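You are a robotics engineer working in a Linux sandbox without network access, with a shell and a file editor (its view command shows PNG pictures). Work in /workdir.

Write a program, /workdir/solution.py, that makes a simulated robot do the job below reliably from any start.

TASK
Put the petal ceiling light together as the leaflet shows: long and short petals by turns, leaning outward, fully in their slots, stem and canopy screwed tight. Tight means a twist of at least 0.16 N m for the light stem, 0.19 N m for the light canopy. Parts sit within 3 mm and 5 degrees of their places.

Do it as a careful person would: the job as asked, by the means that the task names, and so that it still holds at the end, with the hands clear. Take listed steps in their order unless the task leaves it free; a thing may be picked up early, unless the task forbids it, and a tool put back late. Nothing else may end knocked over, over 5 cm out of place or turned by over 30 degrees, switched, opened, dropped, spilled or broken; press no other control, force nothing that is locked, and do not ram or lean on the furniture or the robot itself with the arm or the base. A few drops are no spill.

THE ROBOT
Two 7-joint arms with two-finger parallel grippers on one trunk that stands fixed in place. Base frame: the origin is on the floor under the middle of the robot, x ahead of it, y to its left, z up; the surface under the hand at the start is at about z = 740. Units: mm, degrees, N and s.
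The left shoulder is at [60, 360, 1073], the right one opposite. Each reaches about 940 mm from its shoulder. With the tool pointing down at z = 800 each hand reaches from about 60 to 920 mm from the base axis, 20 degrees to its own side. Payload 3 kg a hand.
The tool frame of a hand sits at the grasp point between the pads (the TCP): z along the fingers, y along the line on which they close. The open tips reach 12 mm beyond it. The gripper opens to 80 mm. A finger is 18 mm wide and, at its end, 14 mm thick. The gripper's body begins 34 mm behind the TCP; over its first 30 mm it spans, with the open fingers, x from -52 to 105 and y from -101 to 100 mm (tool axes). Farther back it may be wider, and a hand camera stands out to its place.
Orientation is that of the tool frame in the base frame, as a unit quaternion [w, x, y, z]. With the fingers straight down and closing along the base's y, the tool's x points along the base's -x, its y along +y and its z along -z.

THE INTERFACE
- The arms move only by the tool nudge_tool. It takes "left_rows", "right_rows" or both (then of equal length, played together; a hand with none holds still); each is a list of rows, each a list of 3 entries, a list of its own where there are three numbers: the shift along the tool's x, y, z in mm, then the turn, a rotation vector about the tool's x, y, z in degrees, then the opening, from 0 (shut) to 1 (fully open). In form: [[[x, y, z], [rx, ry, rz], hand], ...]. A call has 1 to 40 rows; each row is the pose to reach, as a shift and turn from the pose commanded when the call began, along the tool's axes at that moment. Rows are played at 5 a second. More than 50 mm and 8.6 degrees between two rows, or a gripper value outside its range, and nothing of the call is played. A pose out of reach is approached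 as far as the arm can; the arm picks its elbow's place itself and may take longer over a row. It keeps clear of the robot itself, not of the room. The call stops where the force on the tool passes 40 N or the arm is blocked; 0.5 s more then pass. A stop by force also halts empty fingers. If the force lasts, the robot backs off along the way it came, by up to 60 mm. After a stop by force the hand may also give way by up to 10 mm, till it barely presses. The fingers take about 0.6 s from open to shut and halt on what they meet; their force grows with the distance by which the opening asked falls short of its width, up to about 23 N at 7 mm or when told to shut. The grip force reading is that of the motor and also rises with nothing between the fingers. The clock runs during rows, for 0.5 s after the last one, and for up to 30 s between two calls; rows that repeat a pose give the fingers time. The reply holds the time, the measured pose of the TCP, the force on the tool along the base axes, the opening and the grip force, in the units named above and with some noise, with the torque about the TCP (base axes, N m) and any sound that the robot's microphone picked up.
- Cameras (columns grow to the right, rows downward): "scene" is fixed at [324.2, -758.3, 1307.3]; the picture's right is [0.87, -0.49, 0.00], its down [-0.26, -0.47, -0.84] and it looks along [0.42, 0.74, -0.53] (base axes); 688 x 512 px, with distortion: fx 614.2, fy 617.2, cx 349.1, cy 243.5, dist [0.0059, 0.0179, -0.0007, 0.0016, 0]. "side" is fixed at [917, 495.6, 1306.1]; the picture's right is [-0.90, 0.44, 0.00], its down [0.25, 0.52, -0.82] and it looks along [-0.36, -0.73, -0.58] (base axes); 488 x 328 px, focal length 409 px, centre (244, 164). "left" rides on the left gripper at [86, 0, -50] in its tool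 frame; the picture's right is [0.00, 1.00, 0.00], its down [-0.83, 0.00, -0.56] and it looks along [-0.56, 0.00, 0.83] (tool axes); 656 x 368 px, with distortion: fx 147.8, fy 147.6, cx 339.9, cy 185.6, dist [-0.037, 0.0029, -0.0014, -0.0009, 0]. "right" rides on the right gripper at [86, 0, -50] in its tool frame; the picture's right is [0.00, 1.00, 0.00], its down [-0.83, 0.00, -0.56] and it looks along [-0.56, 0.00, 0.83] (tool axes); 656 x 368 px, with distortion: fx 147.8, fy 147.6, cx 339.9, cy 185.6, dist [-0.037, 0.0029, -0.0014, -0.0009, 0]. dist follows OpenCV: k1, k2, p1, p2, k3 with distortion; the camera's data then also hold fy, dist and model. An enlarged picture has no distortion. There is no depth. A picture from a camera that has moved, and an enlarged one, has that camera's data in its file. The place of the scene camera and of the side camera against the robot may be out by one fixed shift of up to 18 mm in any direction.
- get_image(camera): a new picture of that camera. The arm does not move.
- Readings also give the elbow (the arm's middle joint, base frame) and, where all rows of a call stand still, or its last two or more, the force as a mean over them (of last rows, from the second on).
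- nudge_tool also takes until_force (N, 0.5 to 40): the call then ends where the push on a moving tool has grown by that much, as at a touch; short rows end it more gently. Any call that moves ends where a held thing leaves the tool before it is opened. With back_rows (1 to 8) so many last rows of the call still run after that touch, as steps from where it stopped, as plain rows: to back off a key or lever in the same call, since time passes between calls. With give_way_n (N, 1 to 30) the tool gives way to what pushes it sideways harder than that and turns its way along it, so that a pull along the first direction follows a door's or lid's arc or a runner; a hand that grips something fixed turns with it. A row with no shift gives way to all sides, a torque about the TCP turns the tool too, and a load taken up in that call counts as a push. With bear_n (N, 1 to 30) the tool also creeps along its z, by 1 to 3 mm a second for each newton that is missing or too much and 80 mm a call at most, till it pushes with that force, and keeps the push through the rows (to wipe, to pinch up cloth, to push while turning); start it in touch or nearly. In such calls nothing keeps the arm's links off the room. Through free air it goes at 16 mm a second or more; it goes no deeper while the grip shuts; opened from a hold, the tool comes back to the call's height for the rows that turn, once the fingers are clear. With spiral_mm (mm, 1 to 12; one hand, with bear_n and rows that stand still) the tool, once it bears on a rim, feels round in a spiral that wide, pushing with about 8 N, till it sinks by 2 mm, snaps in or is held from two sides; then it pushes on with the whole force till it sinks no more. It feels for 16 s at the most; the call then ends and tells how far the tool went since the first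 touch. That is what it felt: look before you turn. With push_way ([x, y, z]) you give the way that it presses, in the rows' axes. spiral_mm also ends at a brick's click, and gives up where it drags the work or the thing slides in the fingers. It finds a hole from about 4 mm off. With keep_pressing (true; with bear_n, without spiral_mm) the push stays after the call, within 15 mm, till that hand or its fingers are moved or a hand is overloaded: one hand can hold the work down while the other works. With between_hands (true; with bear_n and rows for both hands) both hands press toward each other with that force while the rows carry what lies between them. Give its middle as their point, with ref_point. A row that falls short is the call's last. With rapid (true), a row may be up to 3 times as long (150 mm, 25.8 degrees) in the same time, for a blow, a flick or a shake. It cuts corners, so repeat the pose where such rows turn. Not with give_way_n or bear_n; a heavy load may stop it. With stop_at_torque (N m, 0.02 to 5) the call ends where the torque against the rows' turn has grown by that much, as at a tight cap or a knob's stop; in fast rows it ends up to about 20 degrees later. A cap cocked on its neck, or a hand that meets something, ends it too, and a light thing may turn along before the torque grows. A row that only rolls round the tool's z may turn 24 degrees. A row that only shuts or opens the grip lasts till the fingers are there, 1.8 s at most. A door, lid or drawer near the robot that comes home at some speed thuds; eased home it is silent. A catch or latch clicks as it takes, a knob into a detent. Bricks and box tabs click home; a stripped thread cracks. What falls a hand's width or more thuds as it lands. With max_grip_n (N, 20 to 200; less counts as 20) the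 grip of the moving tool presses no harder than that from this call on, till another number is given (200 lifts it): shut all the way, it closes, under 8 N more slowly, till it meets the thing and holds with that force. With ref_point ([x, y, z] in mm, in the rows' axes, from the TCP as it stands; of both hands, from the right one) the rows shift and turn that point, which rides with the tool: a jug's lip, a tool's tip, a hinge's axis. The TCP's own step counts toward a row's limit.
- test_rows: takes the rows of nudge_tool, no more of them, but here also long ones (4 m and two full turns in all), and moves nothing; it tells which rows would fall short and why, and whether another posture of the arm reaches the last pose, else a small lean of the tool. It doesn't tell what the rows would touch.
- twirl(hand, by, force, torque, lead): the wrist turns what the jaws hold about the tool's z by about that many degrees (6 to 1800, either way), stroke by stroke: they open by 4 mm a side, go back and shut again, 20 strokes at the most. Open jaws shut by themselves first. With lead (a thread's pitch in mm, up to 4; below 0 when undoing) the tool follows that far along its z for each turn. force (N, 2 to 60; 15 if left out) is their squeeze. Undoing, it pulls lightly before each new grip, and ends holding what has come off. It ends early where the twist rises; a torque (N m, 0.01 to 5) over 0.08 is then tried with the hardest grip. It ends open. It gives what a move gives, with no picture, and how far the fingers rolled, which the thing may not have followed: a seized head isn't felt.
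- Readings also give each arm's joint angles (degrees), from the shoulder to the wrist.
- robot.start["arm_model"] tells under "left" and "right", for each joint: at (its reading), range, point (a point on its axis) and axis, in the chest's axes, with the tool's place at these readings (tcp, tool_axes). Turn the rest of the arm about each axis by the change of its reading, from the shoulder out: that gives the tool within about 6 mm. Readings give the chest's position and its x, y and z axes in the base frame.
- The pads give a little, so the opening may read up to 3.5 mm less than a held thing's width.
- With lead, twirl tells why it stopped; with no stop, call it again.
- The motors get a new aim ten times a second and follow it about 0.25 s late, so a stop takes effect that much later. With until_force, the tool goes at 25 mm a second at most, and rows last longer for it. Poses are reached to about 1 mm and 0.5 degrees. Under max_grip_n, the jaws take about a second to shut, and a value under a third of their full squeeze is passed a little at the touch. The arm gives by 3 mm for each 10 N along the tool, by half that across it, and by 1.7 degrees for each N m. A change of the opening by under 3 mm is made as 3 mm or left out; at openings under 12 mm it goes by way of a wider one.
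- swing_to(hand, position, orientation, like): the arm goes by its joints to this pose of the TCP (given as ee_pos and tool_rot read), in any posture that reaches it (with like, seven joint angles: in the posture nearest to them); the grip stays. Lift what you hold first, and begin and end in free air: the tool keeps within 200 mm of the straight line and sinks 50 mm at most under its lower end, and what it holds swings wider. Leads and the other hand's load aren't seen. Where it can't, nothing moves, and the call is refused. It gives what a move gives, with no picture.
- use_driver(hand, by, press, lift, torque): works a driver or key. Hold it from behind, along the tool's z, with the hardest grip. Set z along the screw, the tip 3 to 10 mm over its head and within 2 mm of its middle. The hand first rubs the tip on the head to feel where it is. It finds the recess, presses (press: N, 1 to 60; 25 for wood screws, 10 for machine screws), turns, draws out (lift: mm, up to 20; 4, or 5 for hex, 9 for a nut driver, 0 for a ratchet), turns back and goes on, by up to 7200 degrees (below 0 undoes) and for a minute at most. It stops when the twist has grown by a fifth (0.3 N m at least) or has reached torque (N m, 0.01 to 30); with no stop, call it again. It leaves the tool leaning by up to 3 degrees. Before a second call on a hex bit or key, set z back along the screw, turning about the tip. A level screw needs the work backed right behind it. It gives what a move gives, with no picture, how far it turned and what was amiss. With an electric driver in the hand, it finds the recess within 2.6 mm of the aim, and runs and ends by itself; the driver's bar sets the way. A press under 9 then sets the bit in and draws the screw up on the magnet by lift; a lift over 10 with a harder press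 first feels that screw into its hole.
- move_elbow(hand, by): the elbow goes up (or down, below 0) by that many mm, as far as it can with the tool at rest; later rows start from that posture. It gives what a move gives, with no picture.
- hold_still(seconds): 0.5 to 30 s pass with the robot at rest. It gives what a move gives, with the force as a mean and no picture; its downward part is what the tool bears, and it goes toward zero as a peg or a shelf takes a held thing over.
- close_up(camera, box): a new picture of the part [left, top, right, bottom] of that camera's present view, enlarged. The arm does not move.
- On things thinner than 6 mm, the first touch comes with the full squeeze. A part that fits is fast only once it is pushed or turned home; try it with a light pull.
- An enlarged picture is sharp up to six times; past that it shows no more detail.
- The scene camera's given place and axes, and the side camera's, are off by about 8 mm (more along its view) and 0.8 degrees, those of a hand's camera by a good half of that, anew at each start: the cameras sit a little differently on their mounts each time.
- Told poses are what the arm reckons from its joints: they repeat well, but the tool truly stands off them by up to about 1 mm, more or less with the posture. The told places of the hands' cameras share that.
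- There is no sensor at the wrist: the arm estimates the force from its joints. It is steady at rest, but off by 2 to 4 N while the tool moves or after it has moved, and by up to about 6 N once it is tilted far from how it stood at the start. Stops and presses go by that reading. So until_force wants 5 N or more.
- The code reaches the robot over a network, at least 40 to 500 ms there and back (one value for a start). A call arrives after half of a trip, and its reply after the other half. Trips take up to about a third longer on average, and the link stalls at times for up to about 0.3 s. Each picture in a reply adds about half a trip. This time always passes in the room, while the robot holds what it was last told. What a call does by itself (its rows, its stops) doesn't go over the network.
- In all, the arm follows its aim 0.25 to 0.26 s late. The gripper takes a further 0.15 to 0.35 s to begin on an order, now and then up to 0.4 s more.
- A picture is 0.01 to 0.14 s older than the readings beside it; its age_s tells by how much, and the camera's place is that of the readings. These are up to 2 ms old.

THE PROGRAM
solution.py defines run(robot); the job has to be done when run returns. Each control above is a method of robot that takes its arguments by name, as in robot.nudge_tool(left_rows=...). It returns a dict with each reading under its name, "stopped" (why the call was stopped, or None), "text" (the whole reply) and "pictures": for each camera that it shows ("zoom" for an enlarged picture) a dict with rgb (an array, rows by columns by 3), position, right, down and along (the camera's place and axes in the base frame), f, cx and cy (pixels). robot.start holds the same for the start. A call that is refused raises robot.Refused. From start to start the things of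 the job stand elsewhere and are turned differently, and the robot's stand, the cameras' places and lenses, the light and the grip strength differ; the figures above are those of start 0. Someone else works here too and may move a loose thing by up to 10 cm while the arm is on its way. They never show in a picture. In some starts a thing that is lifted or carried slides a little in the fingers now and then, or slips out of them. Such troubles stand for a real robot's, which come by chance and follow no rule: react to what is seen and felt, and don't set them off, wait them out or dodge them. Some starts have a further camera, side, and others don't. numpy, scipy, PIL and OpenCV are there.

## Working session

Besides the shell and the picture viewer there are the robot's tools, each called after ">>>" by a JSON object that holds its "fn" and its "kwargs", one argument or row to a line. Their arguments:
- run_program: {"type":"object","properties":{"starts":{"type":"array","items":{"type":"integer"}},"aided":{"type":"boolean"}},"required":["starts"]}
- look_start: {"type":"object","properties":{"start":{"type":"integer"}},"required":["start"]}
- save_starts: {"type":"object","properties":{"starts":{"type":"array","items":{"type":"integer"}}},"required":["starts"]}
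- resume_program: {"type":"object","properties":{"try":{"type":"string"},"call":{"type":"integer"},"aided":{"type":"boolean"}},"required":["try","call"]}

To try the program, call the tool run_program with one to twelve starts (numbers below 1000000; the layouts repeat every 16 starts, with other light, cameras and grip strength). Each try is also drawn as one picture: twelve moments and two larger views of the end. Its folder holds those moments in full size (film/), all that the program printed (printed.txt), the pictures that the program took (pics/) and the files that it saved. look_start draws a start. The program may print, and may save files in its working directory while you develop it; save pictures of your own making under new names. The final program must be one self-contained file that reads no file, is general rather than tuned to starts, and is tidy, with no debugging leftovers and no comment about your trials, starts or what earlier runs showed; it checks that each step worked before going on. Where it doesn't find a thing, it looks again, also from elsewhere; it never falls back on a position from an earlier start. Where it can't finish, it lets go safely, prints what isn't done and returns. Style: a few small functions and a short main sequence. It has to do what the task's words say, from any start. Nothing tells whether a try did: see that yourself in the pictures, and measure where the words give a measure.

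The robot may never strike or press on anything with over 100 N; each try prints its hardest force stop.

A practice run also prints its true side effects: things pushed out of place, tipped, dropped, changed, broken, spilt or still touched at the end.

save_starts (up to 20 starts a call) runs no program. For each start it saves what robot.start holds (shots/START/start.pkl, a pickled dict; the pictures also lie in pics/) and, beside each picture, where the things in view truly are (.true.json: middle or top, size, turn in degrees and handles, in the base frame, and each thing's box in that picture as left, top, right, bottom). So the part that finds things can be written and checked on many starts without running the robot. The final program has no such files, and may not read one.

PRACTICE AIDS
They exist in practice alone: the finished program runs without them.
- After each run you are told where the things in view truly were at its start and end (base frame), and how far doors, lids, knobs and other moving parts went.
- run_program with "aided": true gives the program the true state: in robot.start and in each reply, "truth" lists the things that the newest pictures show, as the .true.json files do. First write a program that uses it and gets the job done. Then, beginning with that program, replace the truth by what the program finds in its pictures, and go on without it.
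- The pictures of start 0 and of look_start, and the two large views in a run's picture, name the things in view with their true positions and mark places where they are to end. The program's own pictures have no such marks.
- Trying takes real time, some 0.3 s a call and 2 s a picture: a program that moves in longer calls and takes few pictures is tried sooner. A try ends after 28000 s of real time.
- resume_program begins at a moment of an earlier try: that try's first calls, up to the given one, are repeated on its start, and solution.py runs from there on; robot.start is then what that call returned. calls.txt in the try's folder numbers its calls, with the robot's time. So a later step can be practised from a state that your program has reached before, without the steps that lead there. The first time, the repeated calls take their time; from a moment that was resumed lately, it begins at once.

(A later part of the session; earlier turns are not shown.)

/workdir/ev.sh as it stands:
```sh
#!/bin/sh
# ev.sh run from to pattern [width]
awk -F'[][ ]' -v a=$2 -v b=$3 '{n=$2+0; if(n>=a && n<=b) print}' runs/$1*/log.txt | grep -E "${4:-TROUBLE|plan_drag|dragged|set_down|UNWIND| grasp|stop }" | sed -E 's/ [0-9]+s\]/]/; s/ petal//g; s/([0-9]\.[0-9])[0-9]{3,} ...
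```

```bash
cd /workdir; cat src/35_looking.py src/40_grasps.py
```

```text
# ---------------------------------------------------------------- looking

STANDING = [shift(z=height) for height in (0, 8, 22)]
# Shape, how many there are, the height up to which it is searched for, and how it may stand.
SOUGHT = [(HUB, 1, 40, spins(6, 36)), (RACK, 2, 35, spins(6, 180)), (BOARD, 1, 20, spins(6, 180)),
          (LEAFLET, 2, 25, [shift(-15)]), (RING, 1, 70, STANDING), (STEM, 1, 160, STANDING),
          (CANOPY, 1, 70, STANDING), (SHORT, 5, 135, None), (LONG, 5, 170, None)]


def survey(cell):
    """Pictures of the whole table from both hands, each time from somewhat other places."""
    views, offset = [], np.array([(0, 0, 0), (-25, 60, 10), (-10, -60, -15)][cell.surveys % 3])
    cell.surveys += 1
    for arm, lanes in zip(cell.arms, ((-480, -300, -120), (380, 210, 40))):
        arm.other.park()
        stations, own = [(330, 1100, -20, 170), (500, 1100, -15, 170), (650, 1075, 0, 145)], []
        for y in lanes:
            for x, z, pitch, row in stations:
                arm.travel(shift(*offset + (x, y, z)) @ downward(0, pitch) @ shift(*-arm.mount[:3, 3]))
                own.append(arm.picture([170, row - 97, 510, row + 97]))
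            stations.reverse()
        arm.camera.learn_table_colour(own)
        views += own
    return views


def over_hub(cell, arm, height, yaw):
    """A pose within reach that looks down on the hub, turned by about a yaw from the line of the arm."""
    x, y = cell.hub.pose[:2, 3] - arm.kinematics.points[0, :2]
    changes = np.array(list(itertools.product(range(-90, 91, 30), range(-60, 61, 15), (0, -15, 15))))
    middle = shift(*cell.hub.pose[:2, 3], TABLE + height) @ turn(z=np.degrees(np.arctan2(y, x)))
    tools = np.array([middle @ shift(out) @ downward(arm.side * yaw + by, pitch) for out, by, pitch in changes])
    strain, joints = arm.strain(tools)
    tight = arm.room(cell.obstacles(arm), tools, joints) < 10
    return tools[np.argmin(strain / 2 + length(changes / (40, 30, 15)) + 100 * tight)]


def learn_camera(cell, arm, survey_views):
    """Find how the camera sits on its mount, by turning the hand over the hub."""
    hub, views, yaws = cell.hub, [], [90, 0, -90, -180]
    arm.other.park()
    for height in (250, 145):
        for yaw in yaws:
            arm.travel(over_hub(cell, arm, height, yaw))
            views.append(arm.picture_of(hub, 18))
        yaws.reverse()
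    views += best_views([view for view in survey_views if view.camera is arm.camera], HUB, hub.pose, 4)
    where = calibrate(arm.camera, hub.pose, views, (12, 12, 9, 7, 5, 4, 3, 2))
    where, _ = best_fit(HUB, [where @ change for change in look_alikes(HUB)], views[3:6], UPRIGHT)
    where = calibrate(arm.camera, where, views, (2, 1, 0.6, 0.6))
    if fit(HUB, where, views[:8], (1,), UPRIGHT)[1] < 0.6:
        arm.camera.offset = np.eye(4)
        raise Lost("the hub is not where it was seen")
    cell.put(hub, where)
    arm.camera.learnt = True


def find_hub(cell, views):
    """Search each camera's views apart, as the cameras may not agree yet."""
    _, _, height, stances = SOUGHT[0]
    for arm in cell.arms:
        own = [view for view in views if view.camera is arm.camera]
        for where in search(HUB, own, 1, height, stances):
            yield fit(HUB, where, best_views(own, HUB, where, 6), (2,), UPRIGHT)[1], where


def still_there(cell, thing, views):
    views = best_views(views, thing.shape, thing.pose, 6)
    where, support = cell.refit(thing, views, leeway=FREE if thing.shape in PARTS else UPRIGHT)
    if thing.seat is None and thing.shape is not HUB:
        thing.pose = where
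    if thing.shape in PETALS:
        return support > 0.45 and fill(thing.shape, where, views) > 1
    return support > 0.45 or thing.seat is not None


def take_stock(cell):
    """Look over the whole table and bring all that is known of it up to date."""
    views = survey(cell)
    if not all(arm.camera.learnt for arm in cell.arms):
        cell.things = [Thing(HUB, where) for _, where in sorted(find_hub(cell, views), key=lambda pair: pair[0])[-1:]]
        for arm in reversed(cell.arms):
            learn_camera(cell, arm, views)
    identify(cell, views)


def identify(cell, views):
    """Forget what is no longer where it was, and search for what is missing."""
    cell.things = [thing for thing in cell.things if still_there(cell, thing, views)]
    if not cell.of(HUB):
        cell.things = [thing for thing in cell.things if thing.seat is None]
    for shape, count, height, stances in SOUGHT:
        for seat in free_seats(cell, shape)[:2 * count] if shape in PARTS and cell.of(HUB) else []:
            thing = Thing(shape, cell.hub.pose @ seat)
            known = any(apart(shape, thing.pose, other.pose) < 8 for other in cell.of(shape))
            if len(cell.of(shape)) < count and not known and still_there(cell, thing, views):
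                cell.things += [thing] * (seat_under(cell, thing, 12) is not None)
        for ways in [stances] + [None] * (shape in ROUND):
            if len(cell.of(shape)) < count:
                alike = [solid for solid in cell.solids() if look_the_same(solid[0], shape)]
                open_views = [view.among(cell.solids()).without(alike) for view in views]
                found = search(shape, open_views, count - len(cell.of(shape)), height, ways)
                cell.things += [Thing(shape, where) for where in found]
    cell.clutter = find_clutter(views, cell.solids())


def look_the_same(one, other):
    colours = {one.colour, other.colour}
    return len(colours) == 1 or colours in ({"canopy", "brass"}, {"canopy", "white"})


def views_of(cell, arm, thing, count=2, margin=15):
    """Pictures of a thing from well different sides."""
    middle, sights, views = moved(thing.pose, thing.shape.middle), [], []
    back = shift(z=-90 - 0.8 * thing.shape.radius)
    tools = np.array([shift(*middle + (0, 0, rise)) @ downward(yaw, pitch) @ back
                      for yaw in range(0, 360, 15) for pitch in (-20, 0, 15, 30) for rise in (0, 60)])
    strain, joints = arm.strain(tools)
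    room = cell.obstacles(arm).room_for(arm.kinematics, joints, tools, arm.gap)
    eyes = (tools @ arm.mount)[:, :3, 3]
    lines = middle + np.linspace(0.15, 0.8, 12)[:, None] * (eyes - middle)[:, None]
    blocked = ramp(cell.obstacles(arm, but=thing).room_at(lines), 20, 5)
    cost = np.where(room > 15, strain + 2 * blocked + length(eyes - middle) / 100, np.inf)
    for _ in range(count):
        alike = sum(5 * ramp(unit(eyes - middle) @ sight, 0.7, 1) for sight in sights)
        best = np.argmin(cost + alike + length(joints - arm.joints) / 150)
        if np.isinf(cost[best]):
            raise Trouble(f"the {thing.shape.name} cannot be looked at")
        arm.travel(tools[best])
        sights.append(unit(eyes[best] - middle))
        views.append(arm.picture_of(thing, margin))
    return views


def locate(cell, thing, views):
    """Bring a thing's pose up to date."""
    where, support = cell.refit(thing, views, look_alikes(thing.shape))
    if support < 0.45:
        raise Lost(f"the {thing.shape.name} is not where it was")
    thing.pose = where


def confirm(cell, arm, thing, views):
    """Take a last look at a thing before touching it."""
    last = [arm.picture_of(thing)]
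    locate(cell, thing, views + last)
    if cell.refit(thing, last, leeway=FIXED)[1] < 0.3:
        raise Lost(f"the {thing.shape.name} has been moved")


def locate_hub(cell, arm, views=()):
    """Bring the hub's pose up to date. Once its slots are filled, the petals tell how it is turned."""
    hub, petals = cell.hub, cell.mounted(SHORT) + cell.mounted(LONG)
    views, leeway = [arm.picture_of(hub, 8), *views], LEVEL
    if len(petals) == len(SLOTS):
        wide = [arm.picture_of(hub, 70).among([solid for solid in cell.solids() if solid[0] in SCREWED])]
        changes = [hub.pose @ turn(z=angle) @ inverse(hub.pose) for angle in np.arange(-24, 12, 0.5)]
        change = max(changes, key=lambda change: sum(fill(each.shape, change @ each.pose, wide) for each in petals))
        cell.put(hub, change @ hub.pose)
        leeway = LEVEL[:5] + (0.001,)
    where, support = cell.refit(hub, views, leeway=leeway)
    if support < 0.4:
        raise Lost("the hub is not where it was")
    cell.put(hub, where)


SLIDES = [(0, 0, 0, 0, 9, 0), (0, 0, 0, 12, 0, 0), (0, 0, 7, 0, 0, 0), (0, 0, 0, 0, 0, 15), (0, 0, 0, 0, 20, 0),
          (0, 0, 0, 26, 0, 0), (0, 0, 0, 0, 32, 0), (0, 0, 0, 0, 45, 0)]


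def look_at_held(cell, arm, views=None):
    """Find how the thing sits in the hand, also when it has slid or turned there; tells whether it was seen."""
    if arm.gap < 0.6:
        arm.lose()
    thing, leeway = arm.held, FREE if views else ONE_EYED
    where, support = cell.refit(thing, views or [arm.picture_of(thing, 10)], leeway=leeway)
    if support < 0.62:
        slides = [untwist(sign * np.array(slide)) for slide in SLIDES for sign in (1, -1)]
        changes = [inverse(arm.grip) @ slide @ arm.grip for slide in slides]
        slid = cell.refit(thing, views or [arm.picture_of(thing, 45)], changes, leeway, 0.7)
        if slid[1] > max(0.55, support + 0.15):
            where, support = slid
    if support > 0.42:
        arm.hold(where)
    return support > 0.42
# ---------------------------------------------------------------- grasps and seats

Grasp = collections.namedtuple("Grasp", "tool width opening cost final")
Grasp.__doc__ = "A tool pose in a part's frame; `final` grasps are those with which the part can be mounted."


def grasps_about(shape, frame, width, cost, depths, leans=((0, 0),), extras=(12,), angles=range(0, 360, 15), final=False):
    """Grasps that close along the y of a frame, coming from the given angles round it.

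    A lean is a roll and a yaw by which the fingers stand askew to the faces that they meet.
    """
    for angle, flip, depth in itertools.product(angles, (0, 180), depths):
        square = frame @ turn(y=angle) @ turn(z=flip)
        if hand_room(square @ shift(z=-depth), width + 3, shape.skin, 1) > 0:
            for (roll, yaw), extra in itertools.product(leans, extras):
                lowest = depth + abs(roll) * width / 115
                if lowest < 10.6:
                    odd = ramp(lowest, 5, 10) + abs(roll) / 25 + abs(yaw) / 12 + abs(extra - extras[0]) / 15
                    tool = square @ turn(x=roll) @ turn(z=yaw) @ shift(z=-depth)
                    yield Grasp(tool, width, width + extra, cost + odd + final * abs(angle) / 60, final)


def on_spine(shape, along):
    """The middle and the width of a petal, so many facets from the root of its tab."""
    x, z, width = (np.interp(along, range(len(row)), row) for row in shape.spine.T)
    return np.array([x, 0, z]), width


def petal_grasps(shape):
    spine = [on_spine(shape, along)[0] for along in range(len(shape.spine))]
    widest, tab = shape.spine[:, 2].argmax(), shift(z=-11.5)
    askew = list(itertools.product((0, -10, 10, -20, 20), (0, -12, 12, -24, 24)))
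    rolled = [(roll, 0) for roll in range(-30, 31, 15)]
    yield from grasps_about(shape, tab, TAB_WIDTH, 0.6 * (shape is LONG), (2, 5, 7.5, 9.5), askew, (12, 8, 5))
    for along in (0, -0.33, -0.67, -1, -1.5, -2, -2.5, 0.4):
        place, width = on_spine(shape, widest + along)
        width = min(width + 1.5, shape.spine[widest, 2])
        yield from grasps_about(shape, shift(*place), width, 0.3 + 0.6 * abs(along), (2, 5, 8), askew,
                                (12, 7, 4), range(60, 331, 15))
    yield from grasps_about(shape, tab @ turn(z=90), 3, 0.3, (2, 5), rolled, (17,))
    for a, b in zip(spine[2:-1], spine[3:]):
        yield from grasps_about(shape, tool_pose((a + b) / 2, a - b, np.cross(a - b, (0, 1, 0))), 2, 0.3, (0, 6),
                                rolled, (18,), (60, 75, 90, 105, 120, 240, 255, 270, 285, 300))
    a, b = spine[-2:]
    tip = tool_pose(b + unit(a - b) * (length(a - b) - 8), a - b, np.cross(a - b, (0, 1, 0)))
    yield from grasps_about(shape, tip, 2, 0, (3,), extras=(20,), angles=range(-45, 46, 15), final=True)


def round_grasps(shape):
    width = 2 * shape.vertices[:, 0].max()
    heights = {RING: (22, 15, 8), STEM: (118, 60, 12), CANOPY: (28,)}[shape]
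    for height in heights:
        frame = shift(z=height) @ turn(y=180)
        yield from grasps_about(shape, frame, width, 1, (1, 6), extras=(14, 8))
        if height == heights[0]:
            angles = (0,) if shape in SCREWED else range(-30, 31, 10)
            yield from grasps_about(shape, frame, width, 0, (1,), extras=(14, 8), angles=angles, final=True)


@functools.cache
def grasps_of(shape):
    return sorted(petal_grasps(shape) if shape in PETALS else round_grasps(shape), key=lambda grasp: grasp.cost)


def free_seats(cell, shape):
    """The poses on the hub that a part may take next; short and long petals go by turns."""
    if shape not in PETALS:
        return [spin @ shift(z=SEAT_HEIGHT[shape]) for spin in spins(15)]
    seats = [slot @ shift(z=TAB_LENGTH - ENTRY[shape]) for slot in SLOTS]
    taken = {k: thing.shape for k, seat in enumerate(seats) for thing in cell.mounted() if np.allclose(thing.seat, seat)}
    return [seat for k, seat in enumerate(seats)
            if k not in taken and all(((k - j) % 2 == 0) == (other is shape) for j, other in taken.items())]


def seat_costs(cell, arm, thing, holds):
    """How hard it is to bring a part to each free seat, for each tool pose in the part's frame.

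    The camera should look steeply at a petal's slot, and the petal should not hang over loose parts.
    """
    seats = cell.hub.pose @ np.array(free_seats(cell, thing.shape))
    tools = (seats @ np.array(holds)[:, None]).reshape(-1, 4, 4)
    strain, joints = arm.strain(tools)
    strain = np.maximum(strain, arm.strain(shift(z=ENTRY[thing.shape] + HOVER) @ tools)[0])
    gap = 22 if thing.shape in PETALS else 2 * thing.shape.vertices[:, 0].max() + 12
    obstacles, reached = cell.obstacles(but=thing), np.isfinite(strain)
    if reached.any():
        room = np.minimum(*(obstacles.room_for(arm.kinematics, joints[reached], shift(z=up) @ tools[reached], gap)
                            for up in (0, ENTRY[thing.shape] + HOVER)))
        strain[reached] += np.where(room > 2, ramp(room, 10, 2), np.inf)
    sights = unit((tools @ arm.mount)[:, :3, 3].reshape(len(holds), -1, 3) - (seats @ (0, 0, -TAB_LENGTH, 1))[:, :3])
    costs = strain.reshape(len(holds), len(seats))
    if thing.shape in PETALS:
        costs += 3 * ramp(sights[..., 2], 0.82, 0.55)
        costs += np.where(obstacles.room_at(moved(seats, thing.shape.probe[thing.shape.probe[:, 2] > 25])) > 3, 0, np.inf)
        for other in cell.of(thing.shape):
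            if other.seat is None and other is not thing:
                costs += 2 * ramp(length((seats @ (50, 0, 0, 1) - other.pose @ (30, 0, 35, 1))[:, :2]), 150, 60)
    return costs


def final_grasps(cell, arm, thing):
    """The grasps with which an arm could mount a part, with the cost of that added."""
    grasps = [grasp for grasp in grasps_of(thing.shape) if grasp.final]
    costs = seat_costs(cell, arm, thing, [grasp.tool for grasp in grasps]).min(1)
    return [grasp._replace(cost=grasp.cost + cost) for grasp, cost in zip(grasps, costs) if np.isfinite(cost)]


def beside(shape, hold, gap, grasps):
    """Those of the grasps that a hand can come in for while the other holds the part and then draws back."""
    fingers = [(finger, where @ shift(z=-back)) for finger, where in hand_solids(hold, gap + 14) for back in (0, 40)]
    points = np.vstack([moved(where, part.probe) for part, where in fingers] + [shape.skin])
    points = points[length(points - shape.middle) < 300]
    return (grasp for grasp in grasps if hold[:3, 2] @ grasp.tool[:3, 2] < 0.6 and
            all(hand_room(grasp.tool @ shift(z=-back), grasp.opening, points, 5) > 4.5 for back in (0, 25, 50, 100)))


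class Grasper:
    """Chooses how an arm can take a thing."""

    def __init__(self, cell, arm, thing):
        self.arm, self.thing, self.obstacles = arm, thing, cell.obstacles(but=thing)
        self.onward = final_grasps(cell, arm.other, thing)
        self.grasps = [grasp for grasp in grasps_of(thing.shape) if not grasp.final] + final_grasps(cell, arm, thing)
        if thing.shape not in PETALS:
            self.grasps = [grasp._replace(tool=spin @ grasp.tool) for spin in spins(10) for grasp in self.grasps]
        self.tools, _, self.openings, costs, final = map(np.array, zip(*self.grasps))
        self.costs = costs + 4 * ~final
        self.blocks_other_hand = functools.cache(self.blocks_other_hand)

    def blocks_other_hand(self, k):
        grasp, shape = self.grasps[k], self.thing.shape
        return shape in PETALS and self.onward and not grasp.final and not any(beside(shape, grasp.tool, grasp.width, self.onward))

    def best(self, where, limit=np.inf):
        """The cheapest grasp on the thing at a pose, with its cost; None if there is none under the limit."""
        arm, obstacles, best = self.arm, self.obstacles, (limit, None)
        sinking, places = self.tools[:, :3, 2] @ where[2, :3], moved(where, self.tools[:, :3, 3])
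        costs = self.costs + 5 * (1 + sinking) + self.thing.misgivings(places)
        order = ((sinking < -0.35) & (costs < limit)).nonzero()[0]
        points = np.vstack([obstacles.near(where[:3, 3], 380), moved(where, self.thing.shape.skin)])
        for batch in np.split(order[np.argsort(costs[order])], 300 * np.arange(1, 12) ** 2):
            batch = batch[costs[batch] < best[0]]
            for back in (0, APPROACH / 2):
                batch = batch[obstacles.roughly_free(where @ self.tools[batch] @ shift(z=-back), self.openings[batch])]
            for part in np.split(batch, range(200, len(batch), 200)):
                tools = where @ self.tools[part[costs[part] < best[0]]]
                for cost, k, tool in sorted(zip(costs[part[:len(tools)]] + self.strain(tools), part, tools)):
                    if cost < best[0]:
                        cost += self.added_cost(k, tool, points, best[0] - cost)
                        best = min(best, (cost, self.grasps[k]), key=lambda option: option[0])
        return best

    def strain(self, tools):
        if len(tools) == 0:
            return np.zeros(0)
        strain, joints = self.arm.strain(tools)
        strain[self.obstacles.room_at(arm_balls(self.arm.kinematics, joints), ARM_RADIUS + 5) < ARM_RADIUS] = np.inf
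        return np.maximum(strain, self.arm.strain(tools @ shift(z=-APPROACH))[0])

    def added_cost(self, k, tool, points, limit):
        """What it costs that a grasp is a tight fit, or leaves no room for the other hand."""
        room = 25
        for back, spare in ((0, 0), (APPROACH / 4, 0), (APPROACH / 2, 0), (APPROACH, 3)):
            room = min(room, hand_room(tool @ shift(z=-back), self.openings[k], points, 8) - spare)
            if room <= 1 or 2 * ramp(room, 5, 1) >= limit:
                return np.inf
        return 2 * ramp(room, 5, 1) + 3 * bool(self.blocks_other_hand(k))


def best_grasp(cell, arm, thing):
    return Grasper(cell, arm, thing).best(thing.pose)
```

```bash
cd /workdir; cat src/45_handling.py src/46_dragging.py src/48_mounting.py
```

```text
# ---------------------------------------------------------------- handling the parts

def pick(cell, arm, thing, views):
    """Take a thing that the views have just shown and lift it clear; gives the grasp.

    A petal that lies awkwardly is only slid to a better place; then there is no grasp.
    """
    cost, grasp = best_grasp(cell, arm, thing)
    lying = thing.shape in PETALS and thing.pose[2, 2] < 0.9
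    plan = plan_drag(cell, arm, thing, cost) if lying and cost > AWKWARD else None
    if plan:
        return drag(cell, arm, thing, views, plan)
    if grasp is None:
        raise Trouble(f"no grasp is free on the {thing.shape.name}")
    arm.set_opening(grasp.opening)
    arm.travel(thing.pose @ grasp.tool @ shift(z=-APPROACH))
    confirm(cell, arm, thing, views)
    goal = thing.pose @ grasp.tool
    goal = shift(z=max(0, 0.8 - hand_height(goal, grasp.opening))) @ goal
    thing.tried.append(goal[:3, 3])
    arm.move(goal @ shift(z=-18), within=0.5)
    if arm.touch(goal, step=2) > 3:
        arm.move(goal @ shift(z=-APPROACH))
        raise Lost(f"something is in the way of the {thing.shape.name}")
    arm.set_opening(0)
    if arm.gap < max(0.6, grasp.width - 6):
        arm.set_opening(grasp.opening)
        arm.back_off(APPROACH)
        raise Trouble(f"the {thing.shape.name} slipped from between the fingers")
    arm.take(thing)
    standing = thing.pose[2, 2] > 0.9
    arm.move(shift(z=24 if standing else 6) @ arm.tool, step=3)
    arm.move(arm.way_out(cell.obstacles(arm, but=thing), arm.tool), step=8)
    look_at_held(cell, arm)
    return grasp


def let_go(arm, distance=50):
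    arm.held = None
    arm.set_opening(max(arm.gap + 12, 22))
    arm.back_off(distance)


def meeting_pose(cell, giver, grasp):
    """Where to hold a part so that the other hand can take it with a grasp; None if there is no such pose."""
    taker, hold, turns = giver.other, inverse(giver.grip), Rotation.random(5000, random_state=0)
    poses = many_poses(np.zeros((5000, 3)), turns) @ shift(*-(hold[:3, 3] + grasp.tool[:3, 3]) / 2)
    giving, taking = (poses @ hold)[:, :3, 2], (poses @ grasp.tool)[:, :3, 2]
    slant = 3 * np.maximum(giving[:, 2], taking[:, 2]) + giver.side * (giving - taking)[:, 1]
    places = np.array(list(itertools.product((480, 560), range(-200, 201, 100), (900, 960, 1020))))
    order = np.argsort(slant)[:40]
    poses = np.concatenate([shift(*place) @ poses[order] for place in places])
    over_hub = ramp(length(places[:, :2] - cell.hub.pose[:2, 3]), 220, 80)
    costs = np.add.outer(over_hub + (places[:, 2] - 900) / 150, slant[order]).ravel()
    stages = [(giver, hold), (giver, hold @ shift(z=-50)), (taker, grasp.tool), (taker, grasp.tool @ shift(z=-100))]
    strains, postures = zip(*(arm.strain(poses @ tool) for arm, tool in stages))
    costs += np.maximum(*strains[:2]) + np.maximum(*strains[2:])
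    obstacles = cell.obstacles(but=giver.held)
    for k in np.argsort(costs)[:min(200, np.isfinite(costs).sum())]:
        rooms = [obstacles.room_for(arm.kinematics, joints[k:k + 1], poses[k:k + 1] @ tool, 60)[0]
                 for (arm, tool), joints in zip(stages, postures)]
        balls = [arm_balls(stages[n][0].kinematics, postures[n][k:k + 1])[0] for n in (0, 2)]
        if min(*rooms, obstacles.room_at(moved(poses[k], giver.held.shape.probe))) > 20 and \
                length(balls[0][:, None] - balls[1]).min() > 2 * ARM_RADIUS + 30:
            return poses[k]
    return None


def plan_hand_over(cell, giver):
    """A grasp for the other hand, final or else one that leads on to a final one, and where to meet."""
    thing, hold = giver.held, inverse(giver.grip)
    direct, onward = (sorted(final_grasps(cell, arm, thing), key=lambda grasp: grasp.cost) for arm in (giver.other, giver))
    grasps = direct + [grasp for grasp in grasps_of(thing.shape)[:900] if not grasp.final]
    if thing.shape not in PETALS:
        grasps = [grasp._replace(tool=spin @ grasp.tool) for grasp in grasps for spin in spins(45)]
    useful = (grasp for grasp in beside(thing.shape, hold, giver.gap, grasps)
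              if grasp.final or not onward or any(beside(thing.shape, grasp.tool, grasp.width, onward)))
    for grasp in itertools.islice(useful, 12):
        where = meeting_pose(cell, giver, grasp)
        if where is not None:
            return grasp, where
    raise Trouble(f"the {thing.shape.name} cannot be passed to the other hand")


def meet(cell, giver, grasp, where):
    """Hold the part out and bring the other hand up to it; tells whether it sits as was thought."""
    thing, taker, views = giver.held, giver.other, []
    giver.travel(where @ inverse(giver.grip))
    look_at_held(cell, giver)
    taker.set_opening(grasp.opening)
    for aside, back in ((35, 115), (-35, 115), (0, 45), (0, 22)):
        if len(views) > 1 and length(((thing.pose - where) @ grasp.tool)[:3] * (0, 0, 60, 1)).max() > 18:
            return False
        (taker.move if back < 30 else taker.travel)(thing.pose @ grasp.tool @ shift(0, aside, -back))
        views.append(taker.picture_of(thing, back / 3))
        if len(views) > 1 and not look_at_held(cell, giver, views[-3:]):
            raise Trouble(f"the {thing.shape.name} is not seen in the {giver.name} hand")
    return True


def take_over(giver, grasp):
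    thing, taker = giver.held, giver.other
    goal = thing.pose @ grasp.tool
    taker.move(goal @ shift(z=-18), within=0.5)
    taker.touch(goal, force=8, step=3)
    taker.set_opening(0)
    if taker.gap < max(0.6, grasp.width - 5):
        let_go(taker, 100)
        raise Trouble(f"the {taker.name} hand missed the {thing.shape.name}")
    taker.take(thing)
    let_go(giver)


def hand_over(cell, giver):
    """Pass the part to the other hand; gives that hand and its grasp."""
    for _ in range(4):
        grasp, where = plan_hand_over(cell, giver)
        try:
            if meet(cell, giver, grasp, where):
                take_over(giver, grasp)
                giver.park()
                look_at_held(cell, giver.other)
                return giver.other, grasp
        except Trouble:
            if not giver.held:
                raise
            giver.shunned.append(where @ inverse(giver.grip))
        giver.other.park()
    raise Trouble(f"the {giver.held.shape.name} could not be passed on")


def stances(arm):
    """Ways to rest the held thing on the table: upright if it is round, else as low as the hand allows."""
    shape = arm.held.shape
    turns = np.concatenate([[np.eye(4), pose(axes=arm.held.pose[:3, :3])],
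                            many_poses(np.zeros((4000, 3)), Rotation.random(4000, random_state=0))])
    middles, lowest = moved(turns, shape.middle[None])[:, 0], moved(turns, shape.vertices)[..., 2].min(1)
    turns[:, :3, 3] = -np.c_[middles[:, :2], lowest]
    heights = middles[:, 2] - lowest
    heights[0] *= shape in PETALS
    tools = shift(z=TABLE) @ turns @ inverse(arm.grip)
    return [turns[k] for k in np.argsort(heights) if tools[k, 2, 2] < -0.5 and hand_height(tools[k], arm.gap + 12) > 0.5]


def set_down(cell, arm):
    """Put what is held on a free spot away from the hub, within reach of an arm that can mount it."""
    thing, obstacles = arm.held, cell.obstacles(arm, but=arm.held)
    taker = min((arm, arm.other), key=lambda each: not final_grasps(cell, each, thing))
    spots = np.array(list(itertools.product(range(400, 741, 20), range(-500, 401, 20), [TABLE])))
    free = Obstacles(obstacles.points[obstacles.points[:, 2] < 1000] * (1, 1, 0)).tree.query(spots * (1, 1, 0))[0]
    costs = 4 * ramp(free, 130, 30) + length(spots - (540, 150 * taker.side, TABLE)) / 200
    costs += taker.strain(np.array([shift(*spot + 190 * UP) @ downward() for spot in spots]))[0].clip(0, 20)
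    costs += arm.strain(np.array([shift(*spot + 100 * UP) @ downward() for spot in spots]))[0].clip(0, 20)
    costs += 4 * ramp(length(spots - cell.hub.pose[:3, 3]), 290, 200)
    for stance in stances(arm)[:4]:
        tools = np.array([shift(*spot) @ spin @ stance @ inverse(arm.grip)
                          for spot in spots[np.argsort(costs)[:30]] for spin in spins(30)])
        strain, joints = arm.strain(tools)
        room = arm.room(obstacles, shift(z=10) @ tools, joints)
        strain += np.where(room > 9, np.repeat(np.sort(costs)[:30], 12), np.inf) + length(joints - arm.joints) / 300
        if np.isfinite(strain.min()):
            goal = tools[strain.argmin()]
            arm.travel(shift(z=50) @ goal)
            arm.move(shift(z=10) @ goal, within=0.5)
            arm.touch(shift(z=-6) @ goal, force=5, step=1)
            return let_go(arm, APPROACH)
    raise Trouble(f"there is no place for the {thing.shape.name}")


# ---------------------------------------------------------------- dragging a petal out of a tight spot

Drag = collections.namedtuple("Drag", "spot tool opening way poses")
WAYS = np.array([spin[:3, 0] for spin in spins(15)])
SPANS = np.arange(6, 109, 6)


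def finger_spots(thing):
    """Spots from which a fingertip takes a lying petal along: spot, direction, risk of slipping, edge's normal.

    Beside an edge it hooks the petal. On its back it holds best where the petal rises ahead of it.
    """
    skin = moved(thing.pose, thing.shape.skin)

    def tops(places):
        return np.where(length(skin[:, :2] - places[..., None, :2]) < 9, skin[:, 2], TABLE).max(-1)

    for along in (1, 2, 2.5, 3, 3.5, 4, 5, 5.5, 6, 6.4, 6.8):
        spot = moved(thing.pose, on_spine(thing.shape, along)[0])
        spot[2] = min(tops(spot), spot[2] + 3)
        for way, rise in zip(WAYS, tops(spot + 6 * WAYS) - tops(spot)):
            if rise > -0.5:
                yield spot, way, 0.2 + ramp(rise, 1.2, 0), np.zeros(3)
    flat = skin * (1, 1, 0) + (TABLE + 2) * UP
    tree, around = cKDTree(flat), (flat[::5, None] + 9 * WAYS).reshape(-1, 3)
    for spot in spread_out(around[tree.query(around)[0] > 8.7], 24):
        inwards = unit(flat[tree.query(spot)[1]] - spot)
        for way in WAYS[WAYS @ inwards > 0.6]:
            yield spot, way, 0, inwards


def trailing(obstacles, thing, spots, ways, pressed):
    """How a lying thing moves, span by span, as spots on it are led along ways, and how far it pushes others.

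    It swings as takes the least work, which is not at all where it is pressed down.
    """
    points, rows = moved(thing.pose, spread_out(thing.shape.skin, 60)), np.arange(len(spots))
    depths_of, angles = obstacles.depths_about(points.mean(0), points[:, 2].max() + 10), np.linspace(-9, 9, 9)
    swings = shifts(spots)[:, None] @ [turn(z=angle) for angle in angles] @ shifts(-spots)[:, None]
    moves, pushes, allowed = [shifts(0 * spots)], [], np.tile(depths_of(points), (len(spots), 1))
    for _ in SPANS:
        options = (shifts(SPANS[0] * ways) @ moves[-1])[:, None] @ swings
        places = moved(options, points)
        depths = depths_of(places)
        push = (depths - allowed[:, None]).max(-1)
        work = length(places - moved(moves[-1], points)[:, None]).mean(-1) + 3 * push + np.outer(pressed, 10 * abs(angles))
        moves.append(options[rows, work.argmin(1)])
        pushes.append(push[rows, work.argmin(1)])
        allowed = np.minimum(allowed, depths[rows, work.argmin(1)])
    return np.stack(moves, 1), np.maximum.accumulate(pushes).T


@functools.cache
def fingertips():
    """Many tool poses with the lowest corner of a finger at the origin, and their openings."""
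    leans = np.random.default_rng(0).uniform((0, -60, -24), (360, 60, 24), (5000, 3))
    turns = np.array([downward(yaw, pitch) @ turn(x=roll) for yaw, pitch, roll in leans])
    openings = np.resize([0.0, 0.0, 80.0], len(turns))
    corners = np.c_[np.sign(turns[:, 2, :2]) * np.c_[np.full(len(turns), 9), 14 + openings / 2], np.full(len(turns), -12)]
    return turns @ shifts(corners), openings


def finger_poses(arm, obstacles, spot):
    """The ways in which an arm can put a fingertip on a spot: tool poses, openings and costs, easiest first."""
    tools, openings = fingertips()
    tools = shift(*spot) @ tools
    left = obstacles.roughly_free(tools, openings + 4)
    costs = arm.strain(tools[left])[0] + 4 * (1 + tools[left, 2, 2]) + openings[left] / 80
    order = np.argsort(costs)[:np.isfinite(costs).sum()]
    return tools[left[order]], openings[left[order]], costs[order]


def finger_path(arm, obstacles, poses, way, own):
    """The easiest of a fingertip's poses that has room all along a way, and from its own points at first."""
    tools, openings, costs = poses
    left, points = np.arange(len(tools)), obstacles.near(tools[0, :3, 3] + way / 2, 260) if len(tools) else None
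    path = np.array([shift(*way * part) for part in (1, 0, 0.5, 0.17, 0.33, 0.67, 0.83)] + [shift(z=HOVER), shift(*way + HOVER * UP)])
    for move in path[[0, 2]]:
        left = left[obstacles.roughly_free(move @ tools[left], openings[left] + 4)]
    for k in itertools.islice((k for k in left if hand_room(tools[k], openings[k], own) > 0), 20):
        if all(hand_room(tool, openings[k], points, 2) > 1.2 for tool in path @ tools[k]) and \
                arm.room(obstacles, path @ tools[k], gap=openings[k]).min() > 1.2:
            return tools[k], openings[k], costs[k]
    return None


def plan_drag(cell, arm, thing, limit):
    """A drag after which a lying petal is easier to take, or at least lies more in the open; None if in vain."""
    graspers, skin = [Grasper(cell, each, thing) for each in cell.arms], moved(thing.pose, thing.shape.skin)
    obstacles, best, ends = graspers[0].obstacles, (limit, None), []
    spots, ways, slips, normals = map(np.array, zip(*finger_spots(thing)))
    moves, pushes = trailing(obstacles, thing, spots, ways, slips > 0)
    hooked = np.einsum("nsij,nj,ni->ns", moves[:, 1:, :3, :3], normals, ways) > 0.45
    points = moved(moves[:, 1:] @ thing.pose, thing.shape.probe[::8])
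    possible = (hooked | (slips[:, None] > 0)) & (pushes < 6) & (points[..., 0].min(-1) > min(TABLE_EDGE + 40, skin[:, 0].min()))
    costs = np.where(np.logical_and.accumulate(possible, 1), SPANS / 50 + np.outer(slips, SPANS) / 15 + pushes / 2, np.inf)
    above = points.mean(2) + 60 * UP
    prospects = 8 * ramp(obstacles.tree.query(above)[0], 115, 40) + length(above[..., :2] - (450, 0)) / 10
    prospects += 2 * ramp(obstacles.tree.query(points, distance_upper_bound=25)[0], 25, 0).mean(-1)
    prospects += 15 - np.median(prospects)
    costs += thing.misgivings(spots)[:, None]
    poses_at = functools.cache(lambda spot: finger_poses(arm, obstacles, spot))
    for n, k in zip(*np.unravel_index(np.argsort((costs + 0.5 * prospects).ravel()), costs.shape)):
        if len(ends) < 80 and costs[n, k] + 4.5 < best[0] and all(length(points[n, k] - end).max() > 10 for end in ends):
            way, own = (SPANS[k] * ways[n], skin[:0]) if slips[n] else ((SPANS[k] + 6) * ways[n], skin)
            path = finger_path(arm, obstacles, poses_at(tuple(spots[n])), way, own)
            if path:
                ends.append(points[n, k])
                tool, opening, cost = path
                after = min(prospects[n, k], best[0] - costs[n, k] - cost + 1)
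                for grasper in graspers:
                    after = grasper.best(moves[n, k + 1] @ thing.pose, after)[0]
                plan = Drag(spots[n], tool, opening, way, moves[n, k + 1::-1] @ thing.pose)
                best = min(best, (costs[n, k] + cost + after, plan), key=lambda option: option[0])
    return best[1]


def drag(cell, arm, thing, views, plan):
    """Slide a petal with a fingertip, pressing if that is on the petal's back, and see where it came to."""
    arm.set_opening(plan.opening)
    arm.travel(shift(z=HOVER) @ plan.tool)
    confirm(cell, arm, thing, views)
    arm.move(shift(z=25) @ plan.tool, within=0.5)
    on_its_back = max(arm.touch(plan.tool, force=5, step=2), plan.spot[2] - TABLE) > 3
    start, options = arm.tool, {"bear_n": 5, "push_way": (-arm.tool[2, :3]).tolist()} if on_its_back else {}
    stopped = on_its_back and arm.play(np.zeros((5, 6)), **options)
    for part in parts_of(np.r_[plan.way, 0, 0, 0], 20)[:, :3]:
        rest = (start[:3, 3] + part - arm.tool[:3, 3]) * (1, 1, not on_its_back)
        stopped = stopped or arm.play(parts_of(np.r_[rest @ start[:3, :3], 0, 0, 0], 2), **options or {"until_force": 9})
    arm.move(shift(z=HOVER) @ arm.tool, step=5)
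    before, thing.pose = thing.pose, plan.poses[0]
    views = views_of(cell, arm, thing, margin=20 + length(plan.way) / 2)
    swings = [shift(*plan.spot) @ turn(z=angle) @ shift(*-plan.spot) for angle in (0, 18, -18)]
    guesses = [where @ inverse(before) @ swing @ before for swing in swings for where in plan.poses[::-2][::-1]]
    thing.pose, _ = cell.refit(thing, views, inverse(thing.pose) @ guesses)
    locate(cell, thing, views)
    if apart(thing.shape, before, thing.pose) < 3:
        thing.tried.append(plan.spot)


# ---------------------------------------------------------------- mounting the parts

def off_seat(cell, thing, seat):
    """The shift of a part's lower end from a seat, and the angle by which it is out."""
    end = shift(z=thing.shape.vertices[:, 2].min())
    error = inverse(cell.hub.pose @ seat @ end) @ thing.pose @ end
    angles = twist(error)[3:] if thing.shape in PETALS else np.degrees(np.arccos(min(error[2, 2], 1)))
    return error[:3, 3], np.linalg.norm(angles)


def line_up(cell, arm, seat):
    """Bring the held part just over a seat, going by pictures of both from the same spot."""
    thing = arm.held
    for height in (8, 5, 5, 5):
        locate_hub(cell, arm)
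        look_at_held(cell, arm)
        error, angle = off_seat(cell, thing, seat)
        if length(error[:2]) < 9 and angle < 2 and error[2] < ENTRY[thing.shape] + 12:
            break
        arm.move(cell.hub.pose @ seat @ shift(z=ENTRY[thing.shape] + height) @ inverse(arm.grip), step=8)


def insert(cell, arm):
    """Bring the held part into the easiest free seat, or onto its thread.

    A petal first touches down beside its slot: that tells how far its tab is from the camera.
    """
    thing, entry = arm.held, ENTRY[arm.held.shape]
    seat = free_seats(cell, thing.shape)[seat_costs(cell, arm, thing, [inverse(arm.grip)]).argmin()]

    def tool_at(height, aside=(0, 0)):
        return cell.hub.pose @ seat @ shift(*aside, height) @ inverse(arm.grip)

    arm.travel(tool_at(entry + HOVER))
    tries = [(0, 0), (0, 0), (0, 1.4), (0, -1.4), (0.9, 0), (-0.9, 0), (0, 2.6), (0, -2.6)]
    for aside in [(-7, 0)] * (thing.shape in PETALS) + tries:
        line_up(cell, arm, seat)
        arm.move(tool_at(entry + 4, aside), within=0.25)
        arm.touch(tool_at(-6, aside))
        height = off_seat(cell, thing, seat)[0][2]
        if aside in tries and height < (entry + 3 if thing.shape in SCREWED else 3):
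            return
        if height > entry - 10:
            sight = (cell.hub.pose @ seat)[:3, 3] - (arm.tool @ arm.mount)[:3, 3]
            arm.hold(shift(*sight / sight[2] * (entry - height)) @ thing.pose)
        arm.move(shift(z=5 + max(0, entry - height)) @ arm.tool, step=4)
    arm.move(shift(z=HOVER) @ arm.tool)
    raise Trouble(f"the {thing.shape.name} does not go in")


def run_down(cell, arm):
    """Turn a part down its thread till the twist rises."""
    arm.held = None
    for _ in range(5):
        if cell.call("twirl", hand=arm.name, by=900, force=10, torque=0.07, lead=PITCH)["stopped"]:
            break
    arm.opening = min(arm.gap + 4, 80)


def hub_follows(cell, arm, presses):
    """Turn the gripped part on in short strokes, pressing down so hard in each; tells whether the hub came along."""
    locate_hub(cell, arm)
    start = cell.hub.pose
    for press in presses:
        last = cell.hub.pose
        arm.play(parts_of(np.array([0, 0, 0, 0, 0, 7.0]), 1), **({"bear_n": press} if press else {}))
        locate_hub(cell, arm)
        in_all, just_now = (twist(inverse(cell.hub.pose) @ before)[5] for before in (start, last))
        if in_all > (4.5 if just_now > 2.5 else 9):
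            return True
    return False


def grip_on_axis(cell, arm, thing):
    """Take hold of a part that stands on its thread, with the wrist wound back."""
    grasp = next(grasp for grasp in grasps_of(thing.shape) if grasp.final)
    middle = shift(*cell.hub.pose[:2, 3], moved(thing.pose, grasp.tool[:3, 3])[2])
    tools = np.array([middle @ downward(yaw) for yaw in range(0, 360, 10)])
    goal = tools[np.argmin(arm.strain(tools)[0] + arm.strain(tools @ turn(z=150))[0] + arm.strain(tools @ turn(z=75))[0])]
    arm.set_opening(grasp.opening)
    arm.travel(goal @ shift(z=-APPROACH))
    arm.move(goal, within=0.3)
    arm.set_opening(0)


def tighten(cell, arm, thing):
    """Turn a part on till the hub turns along or the fingers slip; either takes more than the twist asked for.

    The canopy's twist also goes through the stem. The hub is pressed down for it, and has to be seen to turn.
    """
    grip_on_axis(cell, arm, thing)
    followed = hub_follows(cell, arm, [0] * 6 if thing.shape is STEM else [8] * 13 + [6] * 3 + [4] * 3)
    let_go(arm, APPROACH)
    return followed or thing.shape is STEM
```

```bash
cd /workdir; ./ev.sh 027_start71 0 2000 "TROUBLE|plan_drag|dragged|set_down|UNWIND| grasp|stop |chose|closed|stock" 150
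```

```text
[75] stock cpu99 hub:1 rack:2 board:1 leaflet:2 ring:1 stem:1 canopy:1 short:5 long:5 clutter 68371
[75] chose mount ring[729 79 755] left
[82] grasp Fw48/62@23 tilt1 c0.1 0.2
[89] closed left 47.5 [0.3, 2.2, 0.7]
[111] chose mount short[622 132 746] left
[115] grasp w39/51@46 tilt0 c0.9 5.4
[123] closed left 38.1 [2.9, 2.8, 1.0]
[140] closed right 2.4 [0.0, -2.0, 0.6]
[173] chose mount short[581 224 773] right
[177] grasp w13/25@-10 tilt12 c0.0 4.4
[184] closed right 12.1 [-0.6, -0.6, 1.5]
[203] closed left 2.6 [0.5, 3.8, -1.9]
[235] chose mount short[420 266 745] right
[243] grasp w39/51@47 tilt1 c0.3 4.9
[251] closed right 38.3 [0.5, 0.2, 3.3]
[273] closed left 2.4 [0.8, 4.0, -1.2]
[303] chose mount short[865 275 747] left
[308] grasp w36/48@28 tilt10 c1.9 8.9
[308] plan_drag left short[865 275 747] 8.9 [0.84, 0.18, -0.51] None
[317] closed left 35.0 [-1.6, 2.5, 2.0]
[338] closed right 2.4 [2.2, -1.1, 1.2]
[371] chose mount short[723 302 747] left
[378] plan_drag left short[723 302 748] inf [0.75, 0.48, -0.45] [-25.5 -25.5] open 0.0 at [687.3 335. 742. ] [-0.1 0.2 -1. ] swing 22.0
[390] dragged [-7.9 -10.3 -0. ] [0. -0. 17.] s0.99 T[0.2 -0.5 0.1]
[392] chose mount short[715 292 748] left
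[396] plan_drag left short[715 292 748] inf [0.75, 0.48, -0.45] [-29. -7.8] open 0.0 at [773.1 297.8 742. ] [0.1 0.2 -1. ] swing -16.0
[409] dragged [-21.5 6.6 0.1] [-0. 0. -12.] s0.98 T[-0.4 -0.5 -0.3]
[411] chose mount short[693 299 748] left
[415] plan_drag left short[694 298 748] inf [0.76, 0.48, -0.45] [-46.4 12.4] open 0.0 at [752.1 291.9 742. ] [0.1 0.1 -1. ] swing -0.0
[430] dragged [-34.3 3. 0.9] [-0. 0. 4.] s0.98 T[-0.4 -0.4 -0.4]
[432] chose mount short[659 301 748] left
[436] plan_drag left short[660 301 748] inf [0.76, 0.48, -0.45] [-9. 15.6] open 0.0 at [621.3 309.7 747.2] [-0.1 -0. -1. ] swing 0.0
[451] dragged [-11.6 14.8 -1.4] [28. -9. -0.] s1.00 T[-0.9 -0.2 -0.6]
[453] chose mount short[648 316 747] left
[457] grasp w13/25@-16 tilt0 c0.9 5.2
[464] closed left 12.1 [0.8, 2.4, 0.1]
[486] closed right 2.4 [1.8, -2.3, 1.9]
[517] chose mount long[748 -191 812] right
[521] grasp Fw2/22@107 tilt6 c0.1 0.2
[527] closed right 2.6 [0.0, -1.4, 2.8]
[557] chose mount long[810 -191 812] right
[561] grasp Fw2/22@107 tilt6 c0.1 0.6
[568] closed right 2.6 [0.3, -0.2, 1.4]
[599] chose mount long[720 -70 748] right
[603] grasp w43/55@43 tilt11 c2.6 7.1
[609] stop nudge_tool ['right_rows'] row 2 (right hand): the held thing left the tool; the commanded pose is now the measured one
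[611] TROUBLE Trouble the long slipped from between the fingers
[611] chose mount long[493 -227 748] left
[619] grasp w48/55@70 tilt11 c2.4 7.5
[629] TROUBLE Trouble the long slipped from between the fingers
[629] chose mount long[551 -121 748] right
[638] TROUBLE Lost the long is not where it was
[677] stock cpu23 hub:1 rack:2 board:1 leaflet:2 ring:1 stem:1 canopy:1 short:5 long:5 clutter 65889
[677] chose mount long[605 -76 748] right
[684] plan_drag right long[605 -76 748] inf [0.73, 0.52, -0.44] [-104.3 -28. ] open 0.0 at [555.8 -107.1 747.5] [0. 0.2 -1. ] swing -0.0
[705] dragged [-103.3 -29.9 -0.1] [0. -0. 1.] s0.98 T[-0.7 -0.2 0.6]
[707] chose mount long[502 -106 747] left
[714] grasp w45/57@51 tilt29 c3.5 8.5
[714] plan_drag left long[502 -107 748] 8.5 [0.73, 0.53, -0.43] [6.2 -23.2] open 0.0 at [441.2 -126.1 742. ] [-0.1 -0. -1. ] swing 14.0
[728] dragged [2.8 -7.4 -0.1] [0. 0. 7.] s0.97 T[-0.4 0.9 -0.2]
[730] chose mount long[504 -114 748] right
[734] UNWIND right [-150.3 73.9 129.4 148.6 -47.7 94.6 5.7] [-0.5 -17.9 -4. 123.2 -1.4 74.8 -3.9]
[739] grasp w43/55@43 tilt11 c2.6 7.8
[750] TROUBLE Trouble the long slipped from between the fingers
[750] chose mount long[526 -225 749] right
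[754] grasp w48/55@70 tilt11 c2.4 7.4
[762] closed right 44.4 [-1.0, -0.6, 5.7]
[763] stop nudge_tool ['right_rows'] row 3 (right hand): the held thing left the tool; the commanded pose is now the measured one
[763] TROUBLE Lost the long is not in the right hand
[803] stock cpu17 hub:1 rack:2 board:1 leaflet:2 ring:1 stem:1 canopy:1 short:5 long:5 clutter 61968
[803] chose mount long[522 -141 748] left
[807] grasp w43/55@43 tilt17 c3.6 10.1
[807] plan_drag left long[522 -142 748] 10.1 [0.73, 0.52, -0.44] [-92.7 24.8] open 0.0 at [471.5 -171.2 747.9] [-0.1 -0. -1. ] swing 0.0
[826] dragged [-4.1 5.1 -1.7] [23. 15. 14.] s0.89 T[-1.7 0.8 0.8]
[828] chose mount long[518 -137 746] right
[836] grasp w13/25@-15 tilt3 c1.1 5.6
[844] closed right 12.3 [0.7, 0.8, 1.2]
[864] closed left 2.6 [0.6, 4.8, -1.1]
[895] chose mount long[543 -224 748] left
[900] grasp w48/52@70 tilt11 c2.6 9.3
[900] plan_drag left long[542 -224 748] 9.3 [0.74, -0.52, -0.43] [-80.6 80.6] open 0.0 at [575.5 -304.2 742. ] [0.3 -0.4 -0.9] swing 4.0
[919] dragged [-25.3 43.5 0. ] [0. -0. -3.] s0.80 T[-1.1 -0. 0.3]
[921] chose mount long[737 -62 748] right
[929] plan_drag right long[737 -62 748] inf [0.74, 0.52, -0.44] [23.2 -6.2] open 0.0 at [747.5 -125.9 742. ] [0. 0.2 -1. ] swing 20.0
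[944] dragged [12.8 -4. -0.5] [-5. 12. 5.] s0.97 T[-1.5 -0. 0.7]
[946] chose mount long[749 -66 747] right
[950] grasp w47/59@78 tilt16 c2.8 8.5
[950] plan_drag right long[750 -66 747] 8.5 [0.82, 0.32, -0.48] [36. 0.] open 80.0 at [765.8 -130.2 742. ] [-0.1 0.1 -1. ] swing 38.0
[964] dragged [12.4 -10.4 0.3] [-0. 1. 19.] s0.97 T[-1. 0.1 0.5]
[964] chose mount long[517 -181 748] left
[972] plan_drag left long[517 -181 748] inf [0.73, -0.53, -0.43] [-80.6 80.6] open 0.0 at [553.7 -256.6 742. ] [0.2 -0.3 -0.9] swing 0.0
[991] dragged [-57.9 80.3 -2.2] [-7. 31. -9.] s0.92 T[-1.1 0.1 0.3]
[993] chose mount long[459 -101 746] left
[997] grasp w48/60@69 tilt0 c0.3 4.4
[1004] closed left 47.1 [0.3, 2.6, 0.4]
[1024] closed right 2.6 [-0.6, -2.3, 0.4]
[1055] chose mount long[762 -76 748] left
[1063] plan_drag left long[762 -76 747] inf [0.82, 0.31, -0.48] None
[1063] TROUBLE Trouble no grasp is free on the long
[1063] chose mount long[762 -76 747] right
[1071] plan_drag right long[762 -76 747] inf [0.82, 0.3, -0.48] [-30. 0.] open 0.0 at [797.7 -109.1 748.6] [0.3 -0. -0.9] swing -0.0
[1088] dragged [-29.9 0.1 -0.1] [-3. 3. -1.] s0.97 T[-1.1 -0.1 0. ]
[1090] chose mount long[732 -76 747] right
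[1094] grasp w45/57@49 tilt19 c0.7 6.1
[1102] closed right 44.4 [0.0, -0.8, 2.1]
[1115] UNWIND left [156.1 -82.7 -93.6 84.5 -15.4 56.7 -133. ] [0.5 -18.3 -4.6 123.5 -1.9 74.4 -3.2]
[1125] closed left 2.6 [1.0, 5.8, -2.4]
[1157] chose mount stem[791 21 817] left
[1161] grasp w22/36@119 tilt15 c1.0 5.6
[1168] closed left 21.8 [-0.3, 2.5, 0.5]
[1169] stop nudge_tool ['left_rows'] row 8 (left hand): the held thing left the tool; the commanded pose is now the measured one
[1169] TROUBLE Lost the stem is not in the left hand
[1212] stock cpu10 hub:1 rack:2 board:1 leaflet:2 ring:1 stem:1 canopy:1 short:5 long:5 clutter 67138
[1212] chose mount stem[791 21 836] right
[1219] grasp w22/36@123 tilt30 c1.2 6.1
[1227] closed right 21.3 [-0.7, -0.5, 3.6]
[1230] set_down stem[791 21 970]
```

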